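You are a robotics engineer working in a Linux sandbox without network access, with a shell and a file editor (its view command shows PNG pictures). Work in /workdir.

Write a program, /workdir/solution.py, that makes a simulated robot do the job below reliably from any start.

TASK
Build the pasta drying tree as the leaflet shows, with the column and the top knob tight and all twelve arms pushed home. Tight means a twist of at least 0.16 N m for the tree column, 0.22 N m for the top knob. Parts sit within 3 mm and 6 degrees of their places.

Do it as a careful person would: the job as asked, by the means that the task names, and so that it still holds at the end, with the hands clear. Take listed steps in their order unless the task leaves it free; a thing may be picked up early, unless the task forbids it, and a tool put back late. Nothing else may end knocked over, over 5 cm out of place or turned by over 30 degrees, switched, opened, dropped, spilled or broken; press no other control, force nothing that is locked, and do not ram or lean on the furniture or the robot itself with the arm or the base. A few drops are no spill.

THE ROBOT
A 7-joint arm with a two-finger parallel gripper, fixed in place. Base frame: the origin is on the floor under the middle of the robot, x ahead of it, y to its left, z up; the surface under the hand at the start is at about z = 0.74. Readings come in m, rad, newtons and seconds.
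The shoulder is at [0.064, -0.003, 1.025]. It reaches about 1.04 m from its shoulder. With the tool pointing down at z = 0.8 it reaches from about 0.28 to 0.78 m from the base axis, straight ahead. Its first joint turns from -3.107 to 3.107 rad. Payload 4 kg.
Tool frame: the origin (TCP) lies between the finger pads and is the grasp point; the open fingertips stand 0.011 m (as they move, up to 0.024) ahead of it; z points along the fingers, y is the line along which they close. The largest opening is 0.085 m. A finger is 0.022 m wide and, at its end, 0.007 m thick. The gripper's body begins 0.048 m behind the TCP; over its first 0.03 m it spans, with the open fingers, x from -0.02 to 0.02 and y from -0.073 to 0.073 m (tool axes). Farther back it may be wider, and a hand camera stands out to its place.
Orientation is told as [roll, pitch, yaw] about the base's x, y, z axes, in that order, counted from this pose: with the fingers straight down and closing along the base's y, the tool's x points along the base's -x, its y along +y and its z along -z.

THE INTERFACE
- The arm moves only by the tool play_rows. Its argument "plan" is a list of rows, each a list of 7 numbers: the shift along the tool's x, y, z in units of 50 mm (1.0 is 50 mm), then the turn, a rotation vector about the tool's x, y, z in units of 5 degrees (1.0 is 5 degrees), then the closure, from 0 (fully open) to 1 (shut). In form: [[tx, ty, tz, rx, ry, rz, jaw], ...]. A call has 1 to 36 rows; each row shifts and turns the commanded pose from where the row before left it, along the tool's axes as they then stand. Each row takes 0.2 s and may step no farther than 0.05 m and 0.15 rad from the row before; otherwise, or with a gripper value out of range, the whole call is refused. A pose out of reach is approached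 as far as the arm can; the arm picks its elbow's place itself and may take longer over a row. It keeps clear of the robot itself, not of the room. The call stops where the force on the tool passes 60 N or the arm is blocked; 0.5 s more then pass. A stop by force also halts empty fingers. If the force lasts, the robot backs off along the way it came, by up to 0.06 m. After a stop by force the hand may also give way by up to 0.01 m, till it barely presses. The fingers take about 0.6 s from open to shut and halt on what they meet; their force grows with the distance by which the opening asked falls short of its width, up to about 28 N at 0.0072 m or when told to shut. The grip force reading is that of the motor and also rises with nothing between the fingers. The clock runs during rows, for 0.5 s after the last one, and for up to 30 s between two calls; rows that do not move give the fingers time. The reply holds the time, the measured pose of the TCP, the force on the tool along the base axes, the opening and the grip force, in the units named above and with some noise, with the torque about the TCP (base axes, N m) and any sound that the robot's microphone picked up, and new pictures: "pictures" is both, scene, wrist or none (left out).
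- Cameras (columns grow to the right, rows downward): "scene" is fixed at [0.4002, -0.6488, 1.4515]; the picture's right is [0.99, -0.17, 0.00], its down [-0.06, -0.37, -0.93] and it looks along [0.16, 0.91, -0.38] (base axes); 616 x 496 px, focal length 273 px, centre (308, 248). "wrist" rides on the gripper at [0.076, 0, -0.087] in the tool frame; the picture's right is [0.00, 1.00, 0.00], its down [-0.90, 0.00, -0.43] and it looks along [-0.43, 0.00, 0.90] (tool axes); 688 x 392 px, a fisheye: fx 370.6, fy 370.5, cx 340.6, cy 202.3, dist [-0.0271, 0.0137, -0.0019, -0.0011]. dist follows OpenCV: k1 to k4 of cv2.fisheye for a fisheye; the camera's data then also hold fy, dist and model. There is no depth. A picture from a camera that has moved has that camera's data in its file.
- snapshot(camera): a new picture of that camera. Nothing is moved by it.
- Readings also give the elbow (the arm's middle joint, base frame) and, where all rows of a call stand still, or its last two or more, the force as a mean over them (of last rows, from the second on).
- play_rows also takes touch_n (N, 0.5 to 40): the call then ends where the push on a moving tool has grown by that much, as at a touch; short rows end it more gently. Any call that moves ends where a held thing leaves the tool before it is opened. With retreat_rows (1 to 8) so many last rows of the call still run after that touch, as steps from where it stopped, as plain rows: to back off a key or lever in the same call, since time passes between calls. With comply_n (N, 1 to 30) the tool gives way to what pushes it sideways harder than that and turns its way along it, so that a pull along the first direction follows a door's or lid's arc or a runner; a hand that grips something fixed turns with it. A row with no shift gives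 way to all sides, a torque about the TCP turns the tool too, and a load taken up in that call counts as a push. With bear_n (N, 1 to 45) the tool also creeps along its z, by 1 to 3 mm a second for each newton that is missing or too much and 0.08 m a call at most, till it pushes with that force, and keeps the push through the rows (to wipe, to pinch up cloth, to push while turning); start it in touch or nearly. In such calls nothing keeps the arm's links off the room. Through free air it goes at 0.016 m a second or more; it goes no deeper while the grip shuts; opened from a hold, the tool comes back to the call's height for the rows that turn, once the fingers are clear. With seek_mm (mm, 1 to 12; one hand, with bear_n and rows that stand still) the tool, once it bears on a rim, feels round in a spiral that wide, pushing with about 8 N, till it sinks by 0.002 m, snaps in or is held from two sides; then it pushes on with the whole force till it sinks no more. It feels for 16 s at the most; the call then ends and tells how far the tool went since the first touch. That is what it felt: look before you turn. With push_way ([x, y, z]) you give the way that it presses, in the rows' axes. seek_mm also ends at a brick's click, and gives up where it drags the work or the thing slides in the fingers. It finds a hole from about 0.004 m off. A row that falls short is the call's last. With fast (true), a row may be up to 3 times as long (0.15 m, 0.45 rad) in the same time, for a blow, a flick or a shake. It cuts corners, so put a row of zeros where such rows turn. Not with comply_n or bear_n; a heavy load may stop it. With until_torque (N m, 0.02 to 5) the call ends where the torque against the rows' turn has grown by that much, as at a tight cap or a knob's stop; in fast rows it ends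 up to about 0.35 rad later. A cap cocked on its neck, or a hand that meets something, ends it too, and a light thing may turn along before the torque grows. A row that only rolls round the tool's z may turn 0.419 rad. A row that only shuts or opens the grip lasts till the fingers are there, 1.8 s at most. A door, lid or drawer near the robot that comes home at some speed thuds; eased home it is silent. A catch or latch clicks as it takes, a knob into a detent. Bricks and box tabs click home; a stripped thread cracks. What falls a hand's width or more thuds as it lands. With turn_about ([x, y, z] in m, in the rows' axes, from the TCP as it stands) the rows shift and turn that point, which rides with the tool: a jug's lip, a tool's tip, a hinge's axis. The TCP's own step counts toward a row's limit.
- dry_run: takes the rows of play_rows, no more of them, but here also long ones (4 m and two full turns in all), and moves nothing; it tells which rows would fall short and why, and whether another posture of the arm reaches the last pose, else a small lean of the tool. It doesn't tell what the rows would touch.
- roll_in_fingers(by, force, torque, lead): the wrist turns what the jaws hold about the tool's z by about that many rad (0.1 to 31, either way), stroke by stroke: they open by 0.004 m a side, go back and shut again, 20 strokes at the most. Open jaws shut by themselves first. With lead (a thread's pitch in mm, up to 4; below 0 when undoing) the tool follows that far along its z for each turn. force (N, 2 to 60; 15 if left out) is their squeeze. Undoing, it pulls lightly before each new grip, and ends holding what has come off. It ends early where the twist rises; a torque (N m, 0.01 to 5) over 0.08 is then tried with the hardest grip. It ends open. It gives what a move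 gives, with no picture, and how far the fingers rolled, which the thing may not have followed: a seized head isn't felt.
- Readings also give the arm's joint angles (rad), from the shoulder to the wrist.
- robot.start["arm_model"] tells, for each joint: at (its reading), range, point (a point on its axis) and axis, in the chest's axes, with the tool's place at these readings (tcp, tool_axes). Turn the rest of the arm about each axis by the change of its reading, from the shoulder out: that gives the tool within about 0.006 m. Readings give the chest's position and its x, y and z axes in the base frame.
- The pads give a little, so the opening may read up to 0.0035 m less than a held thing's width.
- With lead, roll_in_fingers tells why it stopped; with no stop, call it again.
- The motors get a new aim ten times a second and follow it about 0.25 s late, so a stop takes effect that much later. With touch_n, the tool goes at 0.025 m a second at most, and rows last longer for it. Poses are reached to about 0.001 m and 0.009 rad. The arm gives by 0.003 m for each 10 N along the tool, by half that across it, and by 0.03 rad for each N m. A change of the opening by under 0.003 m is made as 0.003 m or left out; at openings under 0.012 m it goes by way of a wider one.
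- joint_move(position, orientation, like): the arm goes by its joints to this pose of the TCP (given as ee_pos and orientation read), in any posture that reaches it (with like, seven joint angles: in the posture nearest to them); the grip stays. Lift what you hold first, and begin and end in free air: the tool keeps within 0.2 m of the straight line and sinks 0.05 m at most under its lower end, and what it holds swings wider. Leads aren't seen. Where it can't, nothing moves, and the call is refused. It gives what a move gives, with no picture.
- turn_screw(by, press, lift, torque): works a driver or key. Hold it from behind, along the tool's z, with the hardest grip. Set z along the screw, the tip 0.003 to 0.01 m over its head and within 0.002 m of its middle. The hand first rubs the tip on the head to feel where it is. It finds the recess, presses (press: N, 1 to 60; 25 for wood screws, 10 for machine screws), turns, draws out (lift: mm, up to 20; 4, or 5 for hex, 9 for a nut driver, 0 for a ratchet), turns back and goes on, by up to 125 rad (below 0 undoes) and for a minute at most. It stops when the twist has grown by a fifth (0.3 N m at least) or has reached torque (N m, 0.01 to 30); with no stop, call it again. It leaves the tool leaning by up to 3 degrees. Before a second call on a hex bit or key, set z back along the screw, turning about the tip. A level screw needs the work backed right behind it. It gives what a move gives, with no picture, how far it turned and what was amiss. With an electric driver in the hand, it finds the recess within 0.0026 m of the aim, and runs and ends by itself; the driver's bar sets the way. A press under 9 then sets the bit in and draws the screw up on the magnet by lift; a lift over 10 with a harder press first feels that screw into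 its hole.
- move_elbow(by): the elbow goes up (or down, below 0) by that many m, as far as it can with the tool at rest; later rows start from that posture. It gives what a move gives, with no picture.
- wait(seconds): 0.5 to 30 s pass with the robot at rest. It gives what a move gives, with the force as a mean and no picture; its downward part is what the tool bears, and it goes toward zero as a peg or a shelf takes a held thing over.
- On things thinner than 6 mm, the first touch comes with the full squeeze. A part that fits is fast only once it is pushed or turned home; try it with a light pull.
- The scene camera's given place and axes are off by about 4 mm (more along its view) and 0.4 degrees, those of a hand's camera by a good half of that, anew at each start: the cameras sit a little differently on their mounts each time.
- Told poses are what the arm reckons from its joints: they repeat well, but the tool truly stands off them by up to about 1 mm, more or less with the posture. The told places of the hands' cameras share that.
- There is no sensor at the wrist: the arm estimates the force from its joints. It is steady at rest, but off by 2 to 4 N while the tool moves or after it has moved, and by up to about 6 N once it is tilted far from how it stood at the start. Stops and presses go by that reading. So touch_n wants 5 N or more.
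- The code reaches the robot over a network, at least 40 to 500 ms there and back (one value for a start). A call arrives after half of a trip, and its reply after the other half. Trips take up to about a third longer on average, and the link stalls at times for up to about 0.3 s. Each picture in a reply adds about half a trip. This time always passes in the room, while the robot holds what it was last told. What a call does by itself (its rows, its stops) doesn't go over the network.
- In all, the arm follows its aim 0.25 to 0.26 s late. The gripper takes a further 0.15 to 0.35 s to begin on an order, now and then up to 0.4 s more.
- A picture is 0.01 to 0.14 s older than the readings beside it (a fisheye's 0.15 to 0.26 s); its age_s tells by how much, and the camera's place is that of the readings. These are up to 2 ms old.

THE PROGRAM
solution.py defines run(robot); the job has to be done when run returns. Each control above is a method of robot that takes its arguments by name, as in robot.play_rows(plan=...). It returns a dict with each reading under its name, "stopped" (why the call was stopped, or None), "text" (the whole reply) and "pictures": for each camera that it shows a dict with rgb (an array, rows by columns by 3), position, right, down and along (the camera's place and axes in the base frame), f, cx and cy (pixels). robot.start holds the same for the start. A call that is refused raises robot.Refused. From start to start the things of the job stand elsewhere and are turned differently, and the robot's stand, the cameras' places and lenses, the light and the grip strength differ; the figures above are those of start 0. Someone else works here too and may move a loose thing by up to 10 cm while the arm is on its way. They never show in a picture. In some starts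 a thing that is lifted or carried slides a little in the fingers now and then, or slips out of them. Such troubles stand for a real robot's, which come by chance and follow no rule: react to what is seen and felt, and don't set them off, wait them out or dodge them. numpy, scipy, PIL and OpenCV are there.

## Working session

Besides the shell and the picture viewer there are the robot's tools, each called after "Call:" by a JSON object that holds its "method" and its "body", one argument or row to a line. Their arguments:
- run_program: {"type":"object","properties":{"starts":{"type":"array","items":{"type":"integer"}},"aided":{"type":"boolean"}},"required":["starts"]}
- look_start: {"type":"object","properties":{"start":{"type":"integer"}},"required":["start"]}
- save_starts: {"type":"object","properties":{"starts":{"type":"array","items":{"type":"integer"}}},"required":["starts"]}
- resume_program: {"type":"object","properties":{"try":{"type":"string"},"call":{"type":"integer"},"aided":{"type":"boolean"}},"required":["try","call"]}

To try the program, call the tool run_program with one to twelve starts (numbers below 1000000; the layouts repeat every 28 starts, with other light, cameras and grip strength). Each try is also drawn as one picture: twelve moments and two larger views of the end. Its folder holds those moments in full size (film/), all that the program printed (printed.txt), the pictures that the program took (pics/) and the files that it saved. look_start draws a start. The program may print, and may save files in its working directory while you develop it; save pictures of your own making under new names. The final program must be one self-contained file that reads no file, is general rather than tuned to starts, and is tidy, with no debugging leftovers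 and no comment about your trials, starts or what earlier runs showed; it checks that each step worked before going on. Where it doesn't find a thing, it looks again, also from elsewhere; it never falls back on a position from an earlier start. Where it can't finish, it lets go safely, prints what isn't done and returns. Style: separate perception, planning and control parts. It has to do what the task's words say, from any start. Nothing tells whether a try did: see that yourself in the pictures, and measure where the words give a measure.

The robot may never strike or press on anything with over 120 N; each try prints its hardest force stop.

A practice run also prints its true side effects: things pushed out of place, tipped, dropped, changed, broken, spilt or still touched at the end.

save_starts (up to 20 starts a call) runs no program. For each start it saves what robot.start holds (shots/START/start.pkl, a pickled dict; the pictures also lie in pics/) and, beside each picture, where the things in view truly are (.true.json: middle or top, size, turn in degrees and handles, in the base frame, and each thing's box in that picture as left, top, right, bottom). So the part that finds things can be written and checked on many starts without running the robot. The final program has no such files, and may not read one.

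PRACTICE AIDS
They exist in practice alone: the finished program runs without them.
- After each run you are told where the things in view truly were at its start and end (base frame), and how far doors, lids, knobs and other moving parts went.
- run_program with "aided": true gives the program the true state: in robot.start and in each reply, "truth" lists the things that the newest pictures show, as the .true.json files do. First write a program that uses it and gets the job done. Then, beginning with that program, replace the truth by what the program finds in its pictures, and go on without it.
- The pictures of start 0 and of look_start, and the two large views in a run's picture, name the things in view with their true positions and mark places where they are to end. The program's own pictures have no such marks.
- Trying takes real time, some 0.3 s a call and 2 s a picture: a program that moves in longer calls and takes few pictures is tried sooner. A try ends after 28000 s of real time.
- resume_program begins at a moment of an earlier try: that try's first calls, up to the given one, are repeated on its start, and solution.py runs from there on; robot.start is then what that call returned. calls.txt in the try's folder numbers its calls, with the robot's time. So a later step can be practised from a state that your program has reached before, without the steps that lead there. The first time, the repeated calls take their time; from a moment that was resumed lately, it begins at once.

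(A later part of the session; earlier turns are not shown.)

```bash
cd /workdir; cat src/20*.py
```

```text
# ======================================================================================
# Perception: pictures and colours
# ======================================================================================

def tints(rgb):
    """Yellowness and redness as logarithms of channel ratios, and the brightness."""
    logs = np.log(rgb + 4.0)
    return logs[..., 1] - logs[..., 2], logs[..., 0] - logs[..., 1], rgb.mean(-1)


class HandCamera:
    """What holds for all pictures of the hand camera: its mounting error and its colour cast."""

    def __init__(self):
        self.mount = upright(np.zeros(3))
        self.table_tint = None

    def learn_tint(self, pictures):
        """Takes the colour of the table, the bluest large thing in view, as the reference."""
        pixels = np.vstack([cv2.blur(p["rgb"], (3, 3))[::3, ::3].reshape(-1, 3) for p in pictures])
        yellow, red, light = tints(pixels[pixels.max(1) < 250].astype(np.float32))
        warmth = np.where(light > 85, yellow + red, np.nan)
        table = warmth < np.nanpercentile(warmth, 12) + 0.09
        self.table_tint = float(np.median(yellow[table])), float(np.median(red[table]))


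class View:
    """A picture of the hand camera, with the maps of its colours; these are packed as integers to save memory."""

    def __init__(self, camera, picture, opening):
        self.camera, self.picture = camera, picture
        self.told = Pose(np.array(picture["position"], float),
                         np.array([picture[name] for name in ("right", "down", "along")], float).T)
        self.focal = picture["f"]
        maps = {**self.classify(), "usable": self.beside_fingers(opening)}
        self.scales = {name: np.float32(max(np.abs(values).max(), 1) / 30000) for name, values in maps.items()}
        self.maps = {name: np.round(values / self.scales[name]).astype(np.int16) for name, values in maps.items()}

    @property
    def pose(self):
        return self.told @ self.camera.mount

    def classify(self):
        rgb = cv2.GaussianBlur(self.picture["rgb"].astype(np.float32), (0, 0), 0.6)
        yellow, red, light = tints(rgb)
        yellow, red = yellow - self.camera.table_tint[0], red - self.camera.table_tint[1]
        warm, green, shade = yellow + red, (yellow - red) / 2, ramp(light, 75, 45)
        pink = cv2.GaussianBlur(red - yellow, (0, 0), 0.6)
        wood = ramp(yellow, 0.2, 0.3) * ramp(red, 0.52, 0.46) * ramp(red, 0.0, 0.08) * ramp(light, 40, 60)
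        brown = ramp(red + 0.2 * shade, 0.38, 0.48) * ramp(yellow + 0.1 * shade, 0.18, 0.28) * ramp(light, 190, 160)
        return {
            "table": ramp(warm, 0.17, 0.11) * ramp(green, 0.055, 0.035) * ramp(light, 50, 70),
            "white": ramp(warm, 0.10, 0.16) * ramp(yellow, 0.30, 0.22) * ramp(light, 120, 160),
            "wood": wood,
            "lit wood": wood * light * np.exp(3 * (pink + 0.25)),
            "pink": pink,
            "brown": brown,
            "timber": np.maximum(wood, brown),
            "green": ramp(red, -0.05, -0.13) * ramp(yellow, 0.08, 0.16),
            "light": light,
            "rgb": rgb,
            "look": np.dstack([yellow, red, 0.35 * np.log(light + 20)]),
        }

    def beside_fingers(self, opening):
        """1 for the pixels that the fingers and their links do not hide."""
        mask = np.ones(self.picture["rgb"].shape[:2], np.float32)
        tip, inner = fingertip_reach(opening), opening / 2
        axes = about(1, -0.445) @ about(2, np.pi / 2)
        camera = Pose(CAMERA_PLACE, axes) @ self.camera.mount
        pad = (0.012, (-0.0015, 0.009), (0.001, -0.04))
        back = (0.012, (0.0, 0.015), (-0.017, -0.04))
        joint = (0.02, (0.001, 0.017), (-0.037, -0.06))
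        link = (0.02, (0.001, 0.033), (-0.047, -0.06))
        knuckle = (0.02, (0.001, 0.05), (-0.057, -0.066))
        for side, (depth, across, along) in itertools.product((-1, 1), (pad, back, joint, link, knuckle)):
            corners = np.array(list(itertools.product((-depth, 0, depth), across, along))) + (0, inner, tip)
            pixels = self.pixels(camera.local(corners * (1, side, 1)))
            cv2.fillConvexPoly(mask, cv2.convexHull(np.round(pixels).astype(np.int32)), 0.0)
        mask[[0, -1]] = mask[:, [0, -1]] = 0
        return mask

    def without(self, shapes):
        """This view with the pixels that the shapes take up marked as unusable."""
        other, mask = copy.copy(self), self.maps["usable"].copy()
        for points in itertools.chain(*(shape.hulls() for shape in shapes)):
            cv2.fillConvexPoly(mask, cv2.convexHull(np.round(self.project(points)).astype(np.int32)), 0.0)
        other.maps = {**self.maps, "usable": mask}
        return other

    def pixels(self, local):
        """Where points in the camera's axes show in the fisheye picture."""
        p = self.picture
        off = np.maximum(np.hypot(local[..., 0], local[..., 1]), 1e-9)
        angle = np.minimum(np.arctan2(off, local[..., 2]), 1.4)
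        scale = angle * np.polyval([*p["dist"][::-1], 1.0], angle ** 2) / off
        return np.stack([p["cx"] + p["f"] * scale * local[..., 0], p["cy"] + p["fy"] * scale * local[..., 1]], -1)

    def project(self, pts):
        return self.pixels(self.pose.local(pts)).astype(np.float32)

    def read(self, name, pixels):
        """A map's values at a two-dimensional array of pixels; 0 outside the picture."""
        return self.scales[name] * cv2.remap(self.maps[name], pixels, None, cv2.INTER_LINEAR)

    def shows(self, pts):
        return self.read("usable", self.project(np.reshape(pts, (1, -1, 3))))[0] > 0.99


# ======================================================================================
# Perception: fitting the outlines of parts
# ======================================================================================

def silhouette(kind, eye):
    """Points on the outline of a part seen from eye, and the outward directions; in its frame."""
    profile = np.array([(kind.profile[0][0], 0), *kind.profile, (kind.profile[-1][0], 0)])
    steps = np.diff(profile, axis=0)
    faces = unit(np.c_[steps[:, 0], -steps[:, 1]])
    round_ = heading(np.linspace(0, 2 * np.pi, max(28, int(kind.radius / 0.0007)), endpoint=False))
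    points, outward = [], []
    for (height, radius), before, after in zip(profile[1:-1], faces, faces[1:]):
        rim = radius * round_ + height * UP
        one, two = (face[0] * round_ + face[1] * UP for face in (before, after))
        across = unit(np.cross(np.cross(UP, round_), eye - rim))
        on_edge = dot(one, eye - rim) * dot(two, eye - rim) < 0
        points.append(rim[on_edge])
        outward.append((across * np.sign(dot(across, one + two))[:, None])[on_edge])
    for start, step, (out, up) in zip(profile[1:-2], steps[1:-1], faces[1:-1]):
        count = int(np.hypot(*step) / max(0.002, kind.length / 70))
        height, radius = (start + np.outer((np.arange(count) + 0.5) / max(count, 1), step)).T
        cosine = (radius - up / out * (eye[2] - height)) / max(np.hypot(eye[0], eye[1]), 1e-6)
        real = np.abs(cosine) < 1
        for side in (-1, 1):
            radial = heading(bearing(eye) + side * np.arccos(cosine[real]))
            points.append(radius[real, None] * radial + height[real, None] * UP)
            outward.append(out * radial + up * UP)
    points, outward = np.vstack(points), np.vstack(outward)
    free = ~ray_meets(kind, eye, points + 0.0007 * outward)
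    return points[free], outward[free]


def ray_meets(kind, eye, through):
    """Whether the rays from eye through these points meet the part; in its frame."""
    heights, radii = np.array(kind.profile).T
    ray = through - eye
    nearest = -(ray[:, :2] @ eye[:2]) / np.maximum(dot(ray[:, :2], ray[:, :2]), 1e-12)
    rise = np.where(np.abs(ray[:, 2:]) < 1e-9, 1e-9, ray[:, 2:])
    probes = eye + np.c_[nearest, (heights - eye[2]) / rise][..., None] * ray[:, None]
    within = np.abs(probes[..., 2] - (heights[0] + heights[-1]) / 2) <= np.ptp(heights) / 2 + 1e-6
    return np.any(within & (np.hypot(probes[..., 0], probes[..., 1]) < np.interp(probes[..., 2], heights, radii)), 1)


@dataclass
class Edges:
    """Outline points of a part in one view, and how many pixels further out an edge was found."""
    view: View
    points: np.ndarray
    outward: np.ndarray
    offset: np.ndarray
    strength: np.ndarray

    @property
    def pixel_size(self):
        return np.linalg.norm(self.points - self.view.pose.p, axis=1) / self.view.focal

    @property
    def hits(self):
        """For each point, how well it lies on an edge."""
        return self.strength * ramp(np.abs(self.offset) - 0.0004 / self.pixel_size, 1.6, 0.9)


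def find_edges(part, view, window):
    """Looks for the part's edge within window of where its outline should be; None if out of view."""
    eye = view.pose.p
    points, outward = silhouette(part.kind, part.pose.local(eye))
    points, outward = part.pose.world(points), outward @ part.pose.R.T
    shown = view.shows(points) if len(points) else []
    if np.sum(shown) < 8:
        return None
    points, outward = points[shown], outward[shown]
    size = np.linalg.norm(points - eye, axis=1) / view.focal
    reach = max(2.5, window / np.median(size))
    steps = np.arange(-np.ceil(reach) - 3, np.ceil(reach) + 3.1, 0.5)
    pixels = view.project(points[:, None] + steps[:, None] * (size[:, None] * outward)[:, None])
    look, rgb, own, usable = (view.read(name, pixels) for name in ("look", "rgb", part.kind.colour, "usable"))
    change, slope = (np.linalg.norm(values[:, 7:-3] - values[:, 3:-7], axis=-1) for values in (look, rgb))
    inside, outside = np.maximum(own[:, :-10], own[:, 2:-8]), own[:, 10:]
    change *= 1 - 0.5 * outside
    if part.kind is ARM:    # against a rack an arm may show by nothing but its pinker hue
        pink = view.read("pink", pixels)
        fading = np.clip(1.2 * (pink[:, :-10] - pink[:, 7:-3]), 0, 0.1) * outside * own[:, 7:-3]
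        change, slope = np.maximum(change, fading), np.maximum(slope, 600 * fading)
    response = change * inside * (usable[:, :-10] * usable[:, 10:] > 0.99)
    steps = steps[5:-5]
    best = np.clip(np.argmax(response * np.exp(-0.6 * (steps / reach) ** 2), 1), 1, len(steps) - 2)
    rows, near = np.arange(len(points))[:, None], np.clip(best[:, None] + np.arange(-4, 5), 0, len(steps) - 1)
    peak = slope[rows, near]
    peak = np.maximum(peak - 0.6 * peak.max(1, keepdims=True), 1e-9)
    offset = dot(peak, steps[near]) / peak.sum(1)
    return Edges(view, points, outward, offset, ramp(response[rows[:, 0], best], 0.015, 0.06))


def stretch_support(part, views, bounds, least_points):
    """The share of the outline that lies on edges: in all, and in each well-seen stretch between the bounds."""
    found = [edges for view in views if (edges := find_edges(part, view, 0)) is not None]
    if not found:
        return 0.0, []
    hits = np.concatenate([edges.hits for edges in found])
    stretch = np.digitize(part.pose.local(np.vstack([edges.points for edges in found]))[:, 2], bounds)
    well_seen = [i for i, least in enumerate(least_points) if np.sum(stretch == i) >= least]
    return hits.mean(), [hits[stretch == i].mean() for i in well_seen]


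def support(part, views):
    """The share of the outline that lies on edges; an arm also needs some in each of its stretches."""
    whole, stretches = stretch_support(part, views, (0.002, 0.03, 0.13, 0.158), (6, 16, 16, 16, 6))
    return float(min(whole, 0.25 + min(stretches, default=0.0)) if part.kind is ARM else whole)


def freedom(shifts=(), turns=()):
    """The ways in which a fit may move a thing: columns of (shift, turn), each one deviation long."""
    return np.array([[*s, 0, 0, 0] for s in shifts] + [[0, 0, 0, *t] for t in turns], float).reshape(-1, 6).T


def sliding(deviation):
    return freedom(deviation * np.eye(3)[:2])


def floating(part, shift, tilt):
    return freedom(np.diag(np.broadcast_to(shift, 3)), np.broadcast_to(tilt, 2)[:, None] * part.pose.R.T[:2])


class OutlineFit:
    """Moves parts, and on request the camera's mount, until their outlines lie on edges."""

    MOUNT_FREEDOM = freedom(np.diag((0.002, 0.002, 0.006)), 0.004 * np.eye(3))
    EDGE_NOISE, INDEPENDENT_POINTS = 0.5, 12

    def __init__(self, parts, freedoms, views, calibrate=False):
        self.parts, self.views, self.camera = parts, views, views[0].camera
        self.freedoms = list(freedoms) + [self.MOUNT_FREEDOM if calibrate else freedom()]
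        ends = np.cumsum([0] + [f.shape[1] for f in self.freedoms])
        self.slots = [slice(a, b) for a, b in zip(ends, ends[1:])]
        self.moved = np.zeros(ends[-1] + len(parts))
        self.swell = ends[-1]

    def run(self, window):
        for scale in (1, 0.7, 0.4, 0.2, 0, 0):
            found = [(i, edges) for i, part in enumerate(self.parts) for view in self.views
                     if (edges := find_edges(part, view, scale * window)) is not None]
            if not found:
                break
            self.apply(self.solve(found, scale * window))
        for part in self.parts:
            part.support = support(part, self.views)

    def solve(self, found, window):
        """The robust least-squares step, in deviations, towards the edges."""
        rows, offsets, weights, spreads = [], [], [], []
        for i, edges in found:
            eye, count = edges.view.pose, len(edges.points)
            slope = edges.outward / edges.pixel_size[:, None]
            by_part = np.c_[slope, np.cross(edges.points - self.parts[i].middle, slope)]
            by_camera = -np.c_[slope @ eye.R, np.cross(edges.points - eye.p, slope) @ eye.R]
            row = np.zeros((count, len(self.moved)))
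            row[:, self.slots[i]] = by_part @ self.freedoms[i]
            row[:, self.slots[-1]] = by_camera @ self.freedoms[-1]
            row[:, self.swell + i] = self.EDGE_NOISE
            rows.append(row)
            offsets.append(edges.offset - self.EDGE_NOISE * self.moved[self.swell + i])
            weights.append(edges.strength * min(1, self.INDEPENDENT_POINTS / count) / self.EDGE_NOISE ** 2)
            spreads.append(np.maximum(0.8, 0.4 * window / edges.pixel_size))
        rows, offsets, weights, spreads = map(np.concatenate, (rows, offsets, weights, spreads))
        step = np.zeros(len(self.moved))
        for slack in (3, 2, 1, 1, 1):
            weighted = rows.T * (weights / (1 + ((offsets - rows @ step) / (slack * spreads)) ** 2) ** 2)
            step = np.linalg.solve(weighted @ rows + np.eye(len(step)), weighted @ offsets - self.moved)
        return step

    def apply(self, step):
        self.moved += step
        twists = [f @ step[slot] for f, slot in zip(self.freedoms, self.slots)]
        for part, twist in zip(self.parts, twists):
            part.pose = part.pose.turned(part.middle, twist[3:]).shifted(twist[:3])
        self.camera.mount = self.camera.mount @ Pose(twists[-1][:3], turn_matrix(twists[-1][3:]))


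def fitted(part, ways, views, window):
    """A copy of the part, fitted to the views."""
    part = replace(part)
    OutlineFit([part], [ways], views).run(window)
    return part


def anywhere(deviation):
    return freedom(np.diag((deviation, deviation, 0.5 * deviation)))


def sighted(part, views, least, trust=0.9):
    """The level shift of an upright part that the views show, or None if none shows it near its place.

    A view from the side is only believed across its line of sight.
    """
    weights, pulls = [], []
    for view in views:
        found = fitted(part, anywhere(0.003), [view], 0.006)
        shift, sight = found.pose.p - part.pose.p, unit(part.middle - view.pose.p)
        trace("   sighted", part.kind.name, found.support, np.array([shift @ unit(np.cross(UP, sight)), shift @ sight, shift[2]]) * 1e3)
        if found.support >= least and np.linalg.norm(shift) < 0.008:
            across = unit(np.cross(UP, sight))
            onward = np.cross(across, UP)
            weights.append(np.outer(across, across) + sight[2] ** 8 * np.outer(onward, onward))
            pulls.append(weights[-1] @ (shift - sight * shift[2] / min(sight[2], -0.5)))
    return np.linalg.solve(sum(weights) + (1 / trust - 1) * np.eye(3), sum(pulls)) if weights else None


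def hinged(part, hinge, shifts, turns):
    """The freedom of a part to shift, and to turn about a point."""
    turns = np.array(turns)
    return np.c_[freedom(shifts), np.c_[np.cross(turns, part.middle - hinge), turns].T]


def best_fit(guesses, ways, views, window, good):
    """The fit of the first guess, unless that is not good and the fit of another one is clearly better."""
    best = None
    for guess in guesses:
        found = fitted(guess, ways(guess), views, window)
        if best is None or found.support > best.support + 0.1:
            best = found
        if best.support >= good:
            break
    return best


def lengthwise_shift(arm, views, reach=0.08, step=0.002):
    """How far to slide an arm along itself onto the stretch that has its colour and its side edges."""
    marks = np.arange(-reach, ARM.length + reach, step)
    bar = Part(replace(ARM, profile=((marks[0], ARM.radius), (marks[-1], ARM.radius))), arm.pose)
    core, evidence = arm.pose.world(np.outer(marks, UP)), np.zeros(len(marks))
    for view in views:
        evidence -= 2 * view.shows(core) * (1 - view.read("wood", view.project(core[None]))[0])
        if edges := find_edges(bar, view, 0):
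            np.add.at(evidence, np.argmin(np.abs(arm.pose.local(edges.points)[:, 2:] - marks), 1), edges.hits - 0.3)
    totals = np.convolve(evidence, np.ones(round(ARM.length / step)), "valid")
    shifts = marks[:len(totals)]
    return shifts[np.argmax(totals - 60 * np.abs(shifts))]


def fitted_lengthwise(part, ways, views):
    """A fitted copy of the part; an arm whose sides fit but not its ends is tried further along as well."""
    first = fitted(part, ways(part), views, 0.006)
    if part.kind is ARM and 0.24 < first.support < 0.7 and abs(shift := lengthwise_shift(first, views)) > 0.004:
        second = fitted(replace(first, pose=first.pose.advanced(shift)), ways(first), views, 0.005)
        return second if second.support > first.support - 0.15 else first
    return first


def fitted_in_hand(part, tool, view, slides=(0.0,), tips=(0.0,)):
    """The best fit of a held part: it may sit aside with the pads, and have slid or tipped between them."""
    side, across, forward = tool.R.T
    pads, axis = tool.advanced(PAD_CENTRE).p, part.pose.axis
    if part.kind is ARM:
        normal = np.cross(across, axis)
        shifts, turns = [0.001 * across, 0.002 * axis, 0.0015 * normal], [0.02 * across, 0.005 * normal]
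    else:
        shifts, turns = [0.001 * across, 0.002 * side, 0.002 * forward], [0.01 * across]
    guesses = [replace(part, pose=part.pose.turned(pads, tip * across).shifted(slide * axis))
               for slide, tip in itertools.product(slides, tips)]
    return best_fit(guesses, lambda guess: hinged(guess, pads, shifts, turns), [view], 0.005, 0.4)


def seen_in_hand(part, tool, view):
    """A held part as the view shows it, however it has slipped; small changes in its distance are not believed."""
    if part.kind is ARM:
        return fitted_in_hand(part, tool, view, (0.0, lengthwise_shift(part, [view])), (0.0, -0.1, 0.1, -0.25, 0.25))
    slides = -np.arange(0, 0.036 if part.kind is COLUMN else 0.015, 0.007)
    found = fitted_in_hand(part, tool, view, slides, (0.0,) if part.kind is COLUMN else (0.0, -0.12, 0.12))
    sight = unit(part.pose.advanced(0.012).p - view.pose.p)
    found.pose = found.pose.shifted(-sight * np.clip((found.pose.p - part.pose.p) @ sight, -0.002, 0.002))
    return found


def sitting_in_hand(arm, tool, view, woodwork):
    """The held arm as the view shows it, or None if its colour or its edges are not about where they should be.

    Edges in front of other woodwork are left out.
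    """
    plain = view.without(woodwork)
    found = fitted_in_hand(arm, tool, plain)
    core = found.pose.world(np.outer(np.arange(0.004, ARM.length - 0.003, 0.001), UP))
    lit = view.shows(core) & (np.linalg.norm(core - tool.advanced(PAD_CENTRE).p, axis=1) > 0.03)
    gaps = np.sum(lit & (view.read("wood", view.project(core[None]))[0] < 0.5))
    _, stretches = stretch_support(found, [plain], (0.002, 0.158), (6, 16, 6))
    trace("   sitting", gaps, np.array(stretches) * 100, arm.pose.local(found.pose.p) * 1e3)
    sits = gaps <= 4 and min(stretches, default=1.0) > 0.35 and np.linalg.norm(found.pose.p - arm.pose.p) < 0.007
    return found if sits else None


def seen_in_hole(hole, views):
    """The arm that hangs in a hole, given by the pose of a level arm that is fully in; it may stand out."""
    way, mouth = hole.axis, hole.advanced(HUB.radius - HOLE_BOTTOM).p
    side = np.cross(UP, way)
    guesses = [hanging(hole.advanced(out), swing) for out in (0, 0.006, 0.012) for swing in (0, -0.05, 0.05)]
    shifts, turns = [0.003 * way, 0.001 * side, 0.0007 * UP], [0.03 * UP, 0.012 * side]
    return best_fit(guesses, lambda guess: hinged(guess, mouth, shifts, turns), views, 0.005, 0.6)


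def laid_down(arm, views):
    """The arm laid level on one of the usual rests, if that fits the views about as well as its own pose."""
    rests = TABLE_Z + np.array([ARM.radius, ARM.radius + RACK_FLOOR, RACK_HEIGHT])
    ends = np.maximum([arm.pose.p[2], arm.reversed().p[2]], rests[0])
    rest = rests[np.argmin(np.abs(rests - ends.mean()))]
    if np.abs(ends - rest).max() < 0.004:
        pose = holding(ARM.length / 2 * UP, at_height(arm.middle, rest), axes_along(at_height(arm.pose.axis, 0)))
        level = fitted(Part(ARM, pose), freedom(0.003 * np.eye(3)[:2], [0.03 * UP]), views, 0.003)
        if level.support > arm.support - 0.15:
            return level
    one, other = at_height(arm.pose.p, ends[0]), at_height(arm.reversed().p, ends[1])
    return replace(arm, pose=Pose(one, axes_along(other - one)))


def likeliest_rest(part, views, ground):
    """The part as it is, upright on this point of the ground, or lying there: whichever fits the views best."""
    def ways(guess):
        return anywhere(0.003) if guess.plumb else floating(guess, (0.005, 0.005, 0.003), 0.12)

    guesses = [part, Part(part.kind, upright(ground), part.support)]
    guesses += [lying(part.kind, ground, yaw) for yaw in np.arange(16) * np.pi / 8]
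    fits = [fitted(guess, ways(guess), views, 0.006) for guess in guesses]
    best = np.argmax([fit.support + 0.12 * guess.plumb + 0.02 * (guess is part) for guess, fit in zip(guesses, fits)])
    trace("   rests", best, np.array([fit.support for fit in fits]) * 100)
    rest = guesses[best] if guesses[best].plumb else fits[best]
    return turned_to_bore(rest, views) if part.kind is KNOB else rest


def turned_to_bore(knob, views):
    """The knob turned about its ball, on which it can rest, if the views show the dark mouth of its bore elsewhere."""
    yaws, tilts = np.radians(np.mgrid[0:360:5, 75:181:5]).reshape(2, -1)
    poses = holding(KNOB_CENTRE * UP, knob.pose.advanced(KNOB_CENTRE).p, about(2, yaws) @ about(1, tilts))
    ring, darkness = heading(np.arange(8) * np.pi / 4), 0.0
    for view in views:
        mouth, rim = (view.project(carried(poses, radius * ring)) for radius in (0.0015, 0.0075))
        shown = (dot(poses.axis, unit(poses.p - view.pose.p)) > 0.3) & (view.read("green", rim).min(1) > 0.5)
        darkness += shown * ramp(view.read("light", mouth).max(1) / (view.read("light", rim).min(1) + 1), 1, 0)
    pose = poses[np.argmax(darkness)]
    trace("   bore", darkness.max(), pose.axis * 100)
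    return replace(knob, pose=pose) if darkness.max() > 0.35 and pose.axis @ knob.pose.axis < 0.95 else knob


def seen_lying(part, views):
    """A lying part as the views show it."""
    found = fitted_lengthwise(part, lambda guess: floating(guess, (0.005, 0.005, 0.003), 0.04), views)
    return laid_down(found, views) if part.kind is ARM else found


def hole_contrast(hub, view, angles, rise=0.0, width=0.3):
    """How much darker it is just inside than just outside the rims of holes at these angles round a hub.

    Also returns how well the view shows each of these places.
    """
    around, rings = np.linspace(0, 2 * np.pi, 24, endpoint=False), []
    for radius in HOLE_RADIUS * np.array([1 - width, 1 + width]):
        side = HUB.radius * heading(angles[:, None] + np.arcsin(radius * np.cos(around) / HUB.radius))
        pixels = view.project(hub.pose.world(side + (HUB.length / 2 + rise + radius * np.sin(around))[:, None] * UP))
        rings.append((np.log(view.read("light", pixels) + 6), view.read("usable", pixels) > 0.99))
    shown = rings[0][1] & rings[1][1]
    contrast = (np.clip(rings[1][0] - rings[0][0], -0.6, 0.6) * shown).sum(1) / (shown.sum(1) + 1e-9)
    facing = dot(heading(angles), unit(hub.pose.local(view.pose.p) - HUB.radius * heading(angles)))
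    return contrast, ramp(facing, 0.15, 0.8) * ramp(shown.mean(1), 0.6, 1.0)


def summit(score):
    """Weights that pick out the top of a score."""
    return np.maximum(score - 0.8 * score.max(), 1e-12)


def hole_yaw(hub, views):
    """The turn about the hub's axis that brings its x onto a side hole, and the holes' contrast."""
    angles = np.radians(np.arange(0, 360, 0.5))
    total, weight = np.zeros(len(angles)), np.zeros(len(angles))
    for view in views:
        seen_there = fitted(hub, anywhere(0.0015), [view], 0.003)
        contrast, seen = hole_contrast(seen_there, view, angles, width=0.15)
        total, weight = total + seen * contrast, weight + seen
    contrast = total.reshape(4, -1).sum(0) / (weight.reshape(4, -1).sum(0) + 0.2)
    return float(np.angle(summit(contrast) @ np.exp(4j * angles[:len(contrast)])) / 4), float(contrast.max())


def hole_offset(hub, way, view):
    """By what turn round the hub and what rise the hole that faces this way is off its place, or None."""
    turns, rises = np.radians(np.arange(-12, 12.1, 0.5)), np.arange(-0.004, 0.0041, 0.0004)
    angles = bearing(way @ hub.pose.R) + turns
    contrast, seen = np.array([hole_contrast(hub, view, angles, rise, 0.12) for rise in rises]).transpose(1, 0, 2)
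    best = np.unravel_index(np.argmax(contrast * (seen > 0)), contrast.shape)
    trace("   hole", contrast[best], seen[best], np.degrees(turns[best[1]]), rises[best[0]] * 1e3)
    if contrast[best] < 0.2 or seen[best] < 0.4:
        return None
    weights = summit(contrast * (seen > 0))
    return np.average(turns, weights=weights.sum(0)), np.average(rises, weights=weights.sum(1))
```

```bash
cd /workdir; cat src/30*.py
```

```text
# ======================================================================================
# Perception: finding things on the table
# ======================================================================================

class TopView:
    """The colour maps of several views, laid on level grids over an upright box."""

    def __init__(self, views, area, cell):
        self.views, self.area, self.cell = views, area, cell
        xs, ys = (np.arange(-half, half, cell) for half in area.half[:2])
        self.places = area.pose.world(np.stack([*np.meshgrid(xs, ys), np.zeros((len(ys), len(xs)))], -1))

    def layer(self, name, z, spread=0.3):
        """A map at height z; a small spread prefers the views that look straight down."""
        pts, total, weight = self.places * (1, 1, 0) + z * UP, 0.0, 1e-9
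        for view in self.views:
            pixels, eye = view.project(pts), view.pose.p
            aside = level_distance(pts, eye) / (eye[2] - z)
            share = (view.read("usable", pixels) > 0.99) * (aside < 1.8) / (1 + (aside / spread) ** 4)
            total, weight = total + share * view.read(name, pixels), weight + share
        return (total / weight).astype(np.float32)

    def cells(self, length):
        return max(1, int(round(length / self.cell)))

    def ring_mean(self, layer, inner, outer):
        steps = np.arange(-self.cells(outer), self.cells(outer) + 1) * self.cell
        radius = np.hypot(*np.meshgrid(steps, steps))
        kernel = ((radius >= inner) & (radius <= outer)).astype(np.float32)
        return cv2.filter2D(layer, -1, kernel / kernel.sum())

    def box_mean(self, layer, length, width, along=0.0, across=0.0):
        """Means over boxes whose length runs along the rows, so far off each cell."""
        mean = cv2.blur(layer, (self.cells(length) | 1, self.cells(width) | 1))
        return np.roll(mean, (-round(across / self.cell), -round(along / self.cell)), (0, 1))

    def best_turn(self, layer, measure, turns):
        """For each cell the best score of measure over the turns, and the bearing of that turn."""
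        size = layer.shape[::-1]
        best, best_turn = np.full(layer.shape, -9, np.float32), np.zeros(layer.shape)
        for turn in turns:
            canvas = np.abs(about(2, turn)[:2, :2]) @ size + self.cells(0.06)
            warp = cv2.getRotationMatrix2D((size[0] / 2, size[1] / 2), np.degrees(turn), 1)
            warp[:, 2] += (canvas - size) / 2
            score = measure(cv2.warpAffine(layer, warp, tuple(canvas.astype(int))))
            score = cv2.warpAffine(score, warp, size, flags=cv2.INTER_LINEAR | cv2.WARP_INVERSE_MAP)
            best_turn[score > best] = turn
            best = np.maximum(best, score)
        return best, best_turn + bearing(self.area.pose.R[:, 0])

    def rectangles(self, layer, length, width, step):
        """For each cell how well a rectangle round it is filled and its rim is empty, and its bearing."""
        def filled(turned):
            sides = sum(self.box_mean(turned, length, 0.015, across=s * (width / 2 + 0.008)) for s in (-1, 1))
            ends = sum(self.box_mean(turned, 0.015, width, along=s * (length / 2 + 0.008)) for s in (-1, 1))
            return self.box_mean(turned, length, width) - 0.08 * (sides + ends)

        return self.best_turn(layer, filled, np.radians(np.arange(0, 180, step)))

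    def peaks(self, score, least, apart):
        """Cells of the local maxima, best first."""
        top = (score >= least) & (score == ndimage.maximum_filter(score, self.cells(2 * apart) | 1))
        chosen = []
        for cell in sorted(zip(*np.nonzero(top)), key=lambda c: -score[c]):
            if all(level_distance(self.places[cell], self.places[other]) > apart for other in chosen):
                chosen.append(cell)
        return chosen


def table_points(views, shoulder):
    """The places round the robot at which the views show bare table."""
    top = TopView(views, Box(upright(at_height(shoulder, TABLE_Z)), np.array([1.2, 1.2, 0])), 0.006)
    bare = ndimage.binary_opening(top.layer("table", TABLE_Z) > 0.5, iterations=2)
    return top.places[bare]


def find_table(views, shoulder):
    """The table top as a flat box whose x points away from the robot."""
    pts = table_points(views, shoulder) - at_height(shoulder, TABLE_Z)
    if len(pts) < 3000:
        raise Trouble("the table was not found")
    bins = np.arange(-1.5, 1.5, 0.006)

    def counts(angle):
        return ndimage.gaussian_filter1d(np.histogram(pts @ heading(angle), bins)[0].astype(float), 1)

    angles = bearing(pts.mean(0)) + np.radians(np.arange(-45, 45, 0.5))
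    yaw = max(angles, key=lambda angle: np.diff(counts(angle)).max())
    spans = [bins[:-1][c > 0.25 * c.max()][[0, -1]] + (0, 0.006) for c in (counts(yaw), counts(yaw + np.pi / 2))]
    frame = upright(at_height(shoulder, TABLE_Z), yaw)
    return Box(upright(frame.world([*np.mean(spans, 1), 0]), yaw), np.array([*np.ptp(spans, axis=1) / 2, 0]))


def find_leaflet(views, table):
    """The leaning board as a thin box whose x points away from its printed face, or None."""
    top = TopView(views, table, 0.004)

    def bottom_edge(white):
        behind = top.box_mean(white, 0.02, LEAFLET_WIDTH - 0.02, along=0.012)
        before = top.box_mean(white, 0.012, LEAFLET_WIDTH - 0.02, along=-0.008)
        beside = sum(top.box_mean(white, 0.012, 0.03, 0.008, side * (LEAFLET_WIDTH / 2 + 0.02)) for side in (-1, 1))
        return behind - before - 0.1 * beside

    score, yaw = top.best_turn(top.layer("white", TABLE_Z + 0.003), bottom_edge, np.radians(np.arange(-60, 61, 1.5)))
    for cell in top.peaks(score, 0.4, 0.2):
        foot = Pose(top.places[cell], about(2, yaw[cell]) @ about(1, LEAFLET_LEAN))
        half = np.array([0.004, LEAFLET_WIDTH / 2 + 0.01, LEAFLET_HEIGHT / 2 + 0.005])
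        return Box(foot @ upright((0.002, 0, LEAFLET_HEIGHT / 2)), half)
    return None


def find_racks(views, table):
    """The footprints of the racks as flat boxes whose x runs along the rails."""
    top = TopView(views, table, 0.003)
    score, yaw = top.rectangles(top.layer("wood", TABLE_Z + 0.012), RACK_LENGTH, RACK_WIDTH, 1.5)
    return [Box(upright(top.places[cell], yaw[cell]), np.array([RACK_LENGTH / 2, RACK_WIDTH / 2, 0]))
            for cell in top.peaks(score, 0.65, 0.14)]


class Finder:
    """Finds the parts that stand or lie on the table in some views."""

    def __init__(self, views, scene):
        self.views, self.scene = [view.without(scene.screens()) for view in views], scene
        self.top = TopView(self.views, Box(scene.table.pose, scene.table.half + 0.04), 0.002)
        self.on_table = scene.table.covers(self.top.places)
        self.off_racks = np.ones_like(self.on_table)
        for rack in scene.racks:
            self.off_racks &= ~rack.covers(self.top.places, 0.005)

    def near_views(self, part):
        """The few views that show the most of a part from nearest by."""
        shares = [(view.shows(part.core()).mean(), view) for view in self.views]
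        shares.sort(key=lambda pair: np.linalg.norm(pair[1].pose.p - part.middle) / (0.5 + pair[0]))
        return [view for share, view in shares if share > 0.3][:3]

    def confirmed(self, guesses, ways, least):
        """The guesses that fit edges."""
        parts = [fitted_lengthwise(guess, ways, views) for guess in guesses if (views := self.near_views(guess))]
        return self.distinct([part for part in parts if part.support >= least])

    @staticmethod
    def distinct(parts):
        """The parts, best first, without those that lie over or under a better one."""
        kept = []
        for part in sorted(parts, key=lambda p: -p.support):
            gaps = [np.sort(k.distance(part.core() * (1, 1, 0) + k.middle[2] * UP))[2] for k in kept]
            if min(gaps, default=1) > 0.001:
                kept.append(part)
        return kept

    def standing(self, kind, least=0.6):
        top = self.top
        if kind is COLUMN:
            wood = np.mean([top.layer("wood", TABLE_Z + z, 1.5) for z in (0.01, 0.06, 0.11)], 0)
            score = top.ring_mean(wood, 0, 0.012) * self.off_racks - 0.3 * top.ring_mean(wood, 0.035, 0.05)
        else:
            layer = top.layer(kind.colour, TABLE_Z + 0.7 * kind.profile[-1][0])
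            around = top.ring_mean(layer, kind.radius + 0.005, kind.radius + 0.011)
            score = top.ring_mean(layer, 0.006, 0.9 * kind.radius) - around
        cells = top.peaks(score * self.on_table, 0.45, kind.radius)[:8]
        guesses = [Part(kind, upright(at_height(top.places[cell], TABLE_Z))) for cell in cells]
        return self.confirmed(guesses, lambda _: sliding(0.006), least)

    def strays(self, kind):
        """Parts that have fallen: they may lie on their side, lean on something, or stand on a rack or the base."""
        top, width = self.top, 2 * np.median([radius for _, radius in kind.profile])
        score, yaw = top.rectangles(top.layer(kind.colour, TABLE_Z + width / 2), kind.profile[-1][0], width, 6)
        cells = top.peaks(score * self.on_table * (self.off_racks | (kind.colour != "wood")), 0.45, width)[:5]
        raised, tipped = [], []
        for cell in cells:
            ground = self.scene.ground(top.places[cell])
            raised += [Part(kind, upright(ground))]
            tipped += [lying(kind, ground, yaw[cell] + k * np.pi / 4) for k in range(4 if kind.reversible else 8)]
        tipped = self.confirmed(raised + tipped, lambda part: floating(part, (0.006, 0.006, 0.003), 0.12), 0.55)
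        return (self.confirmed(raised, lambda _: sliding(0.006), 0.6)
                + [replace(part, support=part.support - (0.2 if part.standing else 0.07)) for part in tipped])

    def all_of(self, kind, wanted):
        if kind is ARM:
            return self.arms()
        parts = self.standing(kind)
        sure = sum(part.support > (0.8 if kind.colour == "wood" else 0.95) for part in parts)
        return parts if sure >= wanted else self.distinct(parts + self.strays(kind))

    def arms(self):
        top, guesses = self.top, []

        def bar(lit):
            centre = top.box_mean(lit, 0.006, 0.006)
            flanks = np.maximum(np.roll(lit, top.cells(0.008), 0), np.roll(lit, -top.cells(0.008), 0))
            ridge = ramp((centre - top.box_mean(flanks, 0.006, 0.002)) / (centre + 30), 0.0, 0.14).astype(np.float32)
            beyond = sum(top.box_mean(ridge, 0.01, 0.002, along=s * (ARM.length / 2 + 0.008)) for s in (-1, 1))
            return top.box_mean(ridge, ARM.length - 0.004, 0.002) - 0.08 * beyond

        for height, where in ((ARM.radius, self.on_table), (RACK_HEIGHT, ~self.off_racks)):
            score, yaw = top.best_turn(top.layer("lit wood", TABLE_Z + height), bar, np.radians(np.arange(0, 180, 3)))
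            for cell in top.peaks(score * where, 0.45, 0.009)[:40]:
                guesses += self.resting(top.places[cell], yaw[cell])
        arms = self.confirmed([arm for arm in guesses if not self.scene.is_rail(arm)],
                              lambda arm: floating(arm, (0.006, 0.006, 0.003), 0.04), 0.4)
        arms = [laid_down(arm, views) for arm in arms if arm.middle[2] > TABLE_Z and (views := self.near_views(arm))]
        return [arm for arm in arms if not self.scene.is_rail(arm) and self.scene.table.covers(arm.middle, -0.012)]

    def resting(self, middle, yaw):
        """Guesses of how an arm seen at this place rests: on the table, on a rack, or across its edge."""
        ends = middle + np.outer((-1, 1), ARM.length / 2 * heading(yaw))
        spots = np.linspace(*ends, 9)
        raised = np.any([rack.covers(spots, 0.008) for rack in self.scene.racks] + [self.scene.on_base(spots)], 0)
        low, plate, high = ARM.radius, ARM.radius + RACK_FLOOR, RACK_HEIGHT
        heights = [(low, low)]
        if any(rack.covers(middle) and np.abs(rack.pose.local(ends)[:, 1]).max() < RAIL_OFFSET - low
               for rack in self.scene.racks):
            heights = [(plate, plate)]
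        elif raised[:4].any() and raised[5:].any():
            heights = [(high, high), (plate, plate), (plate, high + 0.006), (high + 0.006, plate)]
        elif raised.any():
            heights += [(low, h)[::1 if raised[5:].any() else -1] for h in (plate, high + 0.004, high + 0.016)]
        pairs = [ends * (1, 1, 0) + np.outer(TABLE_Z + np.array(pair), UP) for pair in heights]
        return [Part(ARM, Pose(one, axes_along(other - one))) for one, other in pairs]


@dataclass
class Scene:
    """All that is known about the room: the fixed things, the tree so far and the loose parts."""
    shoulder: np.ndarray
    table: Box = None
    leaflet: Box = None
    racks: list = field(default_factory=list)
    base: Part = None
    mounted: list = field(default_factory=list)     # support stays 0 until a part has been seen on the tree
    loose: list = field(default_factory=list)
    misses: list = field(default_factory=list)      # where a part was seen but could not be picked up

    def trust(self, part):
        return part.support - 0.25 * sum(np.linalg.norm(miss - part.middle) < 0.012 for miss in self.misses)

    def of_kind(self, kind):
        return [part for part in self.loose if part.kind is kind]

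    def built(self, *kinds):
        return [part for part in self.mounted if part.kind in kinds]

    def arms_of(self, hub):
        return [arm for arm in self.built(ARM) if abs(arm.pose.p[2] - hub.middle[2]) < HUB.length / 2]

    def free_holes(self, hub):
        arms = self.arms_of(hub)
        return [hole for hole in hole_poses(hub.pose) if all(arm.pose.axis @ hole.axis < 0.7 for arm in arms)]

    def protrusion(self, arm):
        """How much further out a mounted arm ends than one that is home."""
        return level_distance(arm.reversed().p, self.base.pose.p) - HOLE_BOTTOM - ARM.length

    def standing_out(self, allowed):
        """The mounted arms that stand out by more than is allowed, the worst first."""
        return sorted((arm for arm in self.built(ARM) if self.protrusion(arm) > allowed), key=self.protrusion)[::-1]

    def is_rail(self, arm):
        """Whether what was taken for an arm is the rail of a rack."""
        for rack in self.racks:
            ends = rack.pose.local([arm.pose.p, arm.reversed().p])
            along, across, _ = np.abs(ends.mean(0))
            if abs(across - RAIL_OFFSET) < 0.009 and np.ptp(ends[:, 1]) < 0.025 and along < RACK_LENGTH / 2 + 0.02:
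                return True
        return False

    def on_base(self, pts):
        return level_distance(pts, self.base.pose.p) < BASE.radius if self.base else np.zeros(len(pts), bool)

    def ground(self, point):
        """The point under this one on which a part would rest."""
        on_rack = any(rack.covers(point) for rack in self.racks)
        return at_height(point, TABLE_Z + (BASE_HEIGHT if self.on_base(point[None])[0] else RACK_FLOOR * on_rack))

    def on_axis(self, z):
        return at_height(self.base.pose.p, z)

    def move_tree(self, shift=(0.0, 0.0), turn=0.0):
        centre = self.base.pose.p
        for part in [self.base] + self.mounted:
            part.pose = part.pose.turned(centre, turn * UP).shifted(at_height(shift, 0))

    def screens(self):
        """The tall things, which hide the table behind them; but not the leaflet's foot, where a part may lie."""
        board = [replace(self.leaflet, pose=self.leaflet.pose.advanced(0.025))] if self.leaflet else []
        return self.mounted + self.of_kind(COLUMN) + board

    def woodwork(self):
        """The things that have the colour of an arm."""
        racks = [Box(rack.pose, rack.half + RACK_HEIGHT * UP) for rack in self.racks]
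        return racks + [part for part in self.mounted + self.loose if part.kind.colour == ARM.colour]

    def near_edge(self):
        """The drop at the table's edge on the robot's side, as an obstacle for parts."""
        return Wall(self.table.pose.world(-self.table.half * (1, 0, 0)), self.table.pose.R[:, 0])

    def grounds(self):
        """What parts lie on; fingers may come very near to it."""
        floors = [Box(rack.pose, rack.half + RACK_FLOOR * UP) for rack in self.racks]
        return [Wall(TABLE_Z * UP, UP)] + floors

    def fixtures(self):
        """The robot's body, the leaflet, and the walls that may stand past the table's ends and far edge."""
        pose, half = self.table.pose, self.table.half
        walls = [Wall(pose.world(half * way), -pose.R @ way) for way in np.array([(1, 0, 0), (0, 1, 0), (0, -1, 0)])]
        robot = Box(upright(at_height(self.shoulder, TABLE_Z)), np.array([0.05, 0.05, 0.34]))
        return walls + [robot] + ([self.leaflet] if self.leaflet else [])

    def uprights(self, *without):
        """All obstacles but the grounds and the parts named."""
        rails = [Box(rack.pose @ upright((0, side * RAIL_OFFSET, 0)), np.array([RACK_LENGTH / 2, 0.007, RACK_HEIGHT]))
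                 for rack in self.racks for side in (-1, 1)]
        parts = [part for part in [self.base] + self.mounted + self.loose if part and part not in without]
        return self.fixtures() + rails + parts

    def obstacles(self, *without):
        return self.grounds() + self.uprights(*without)
```

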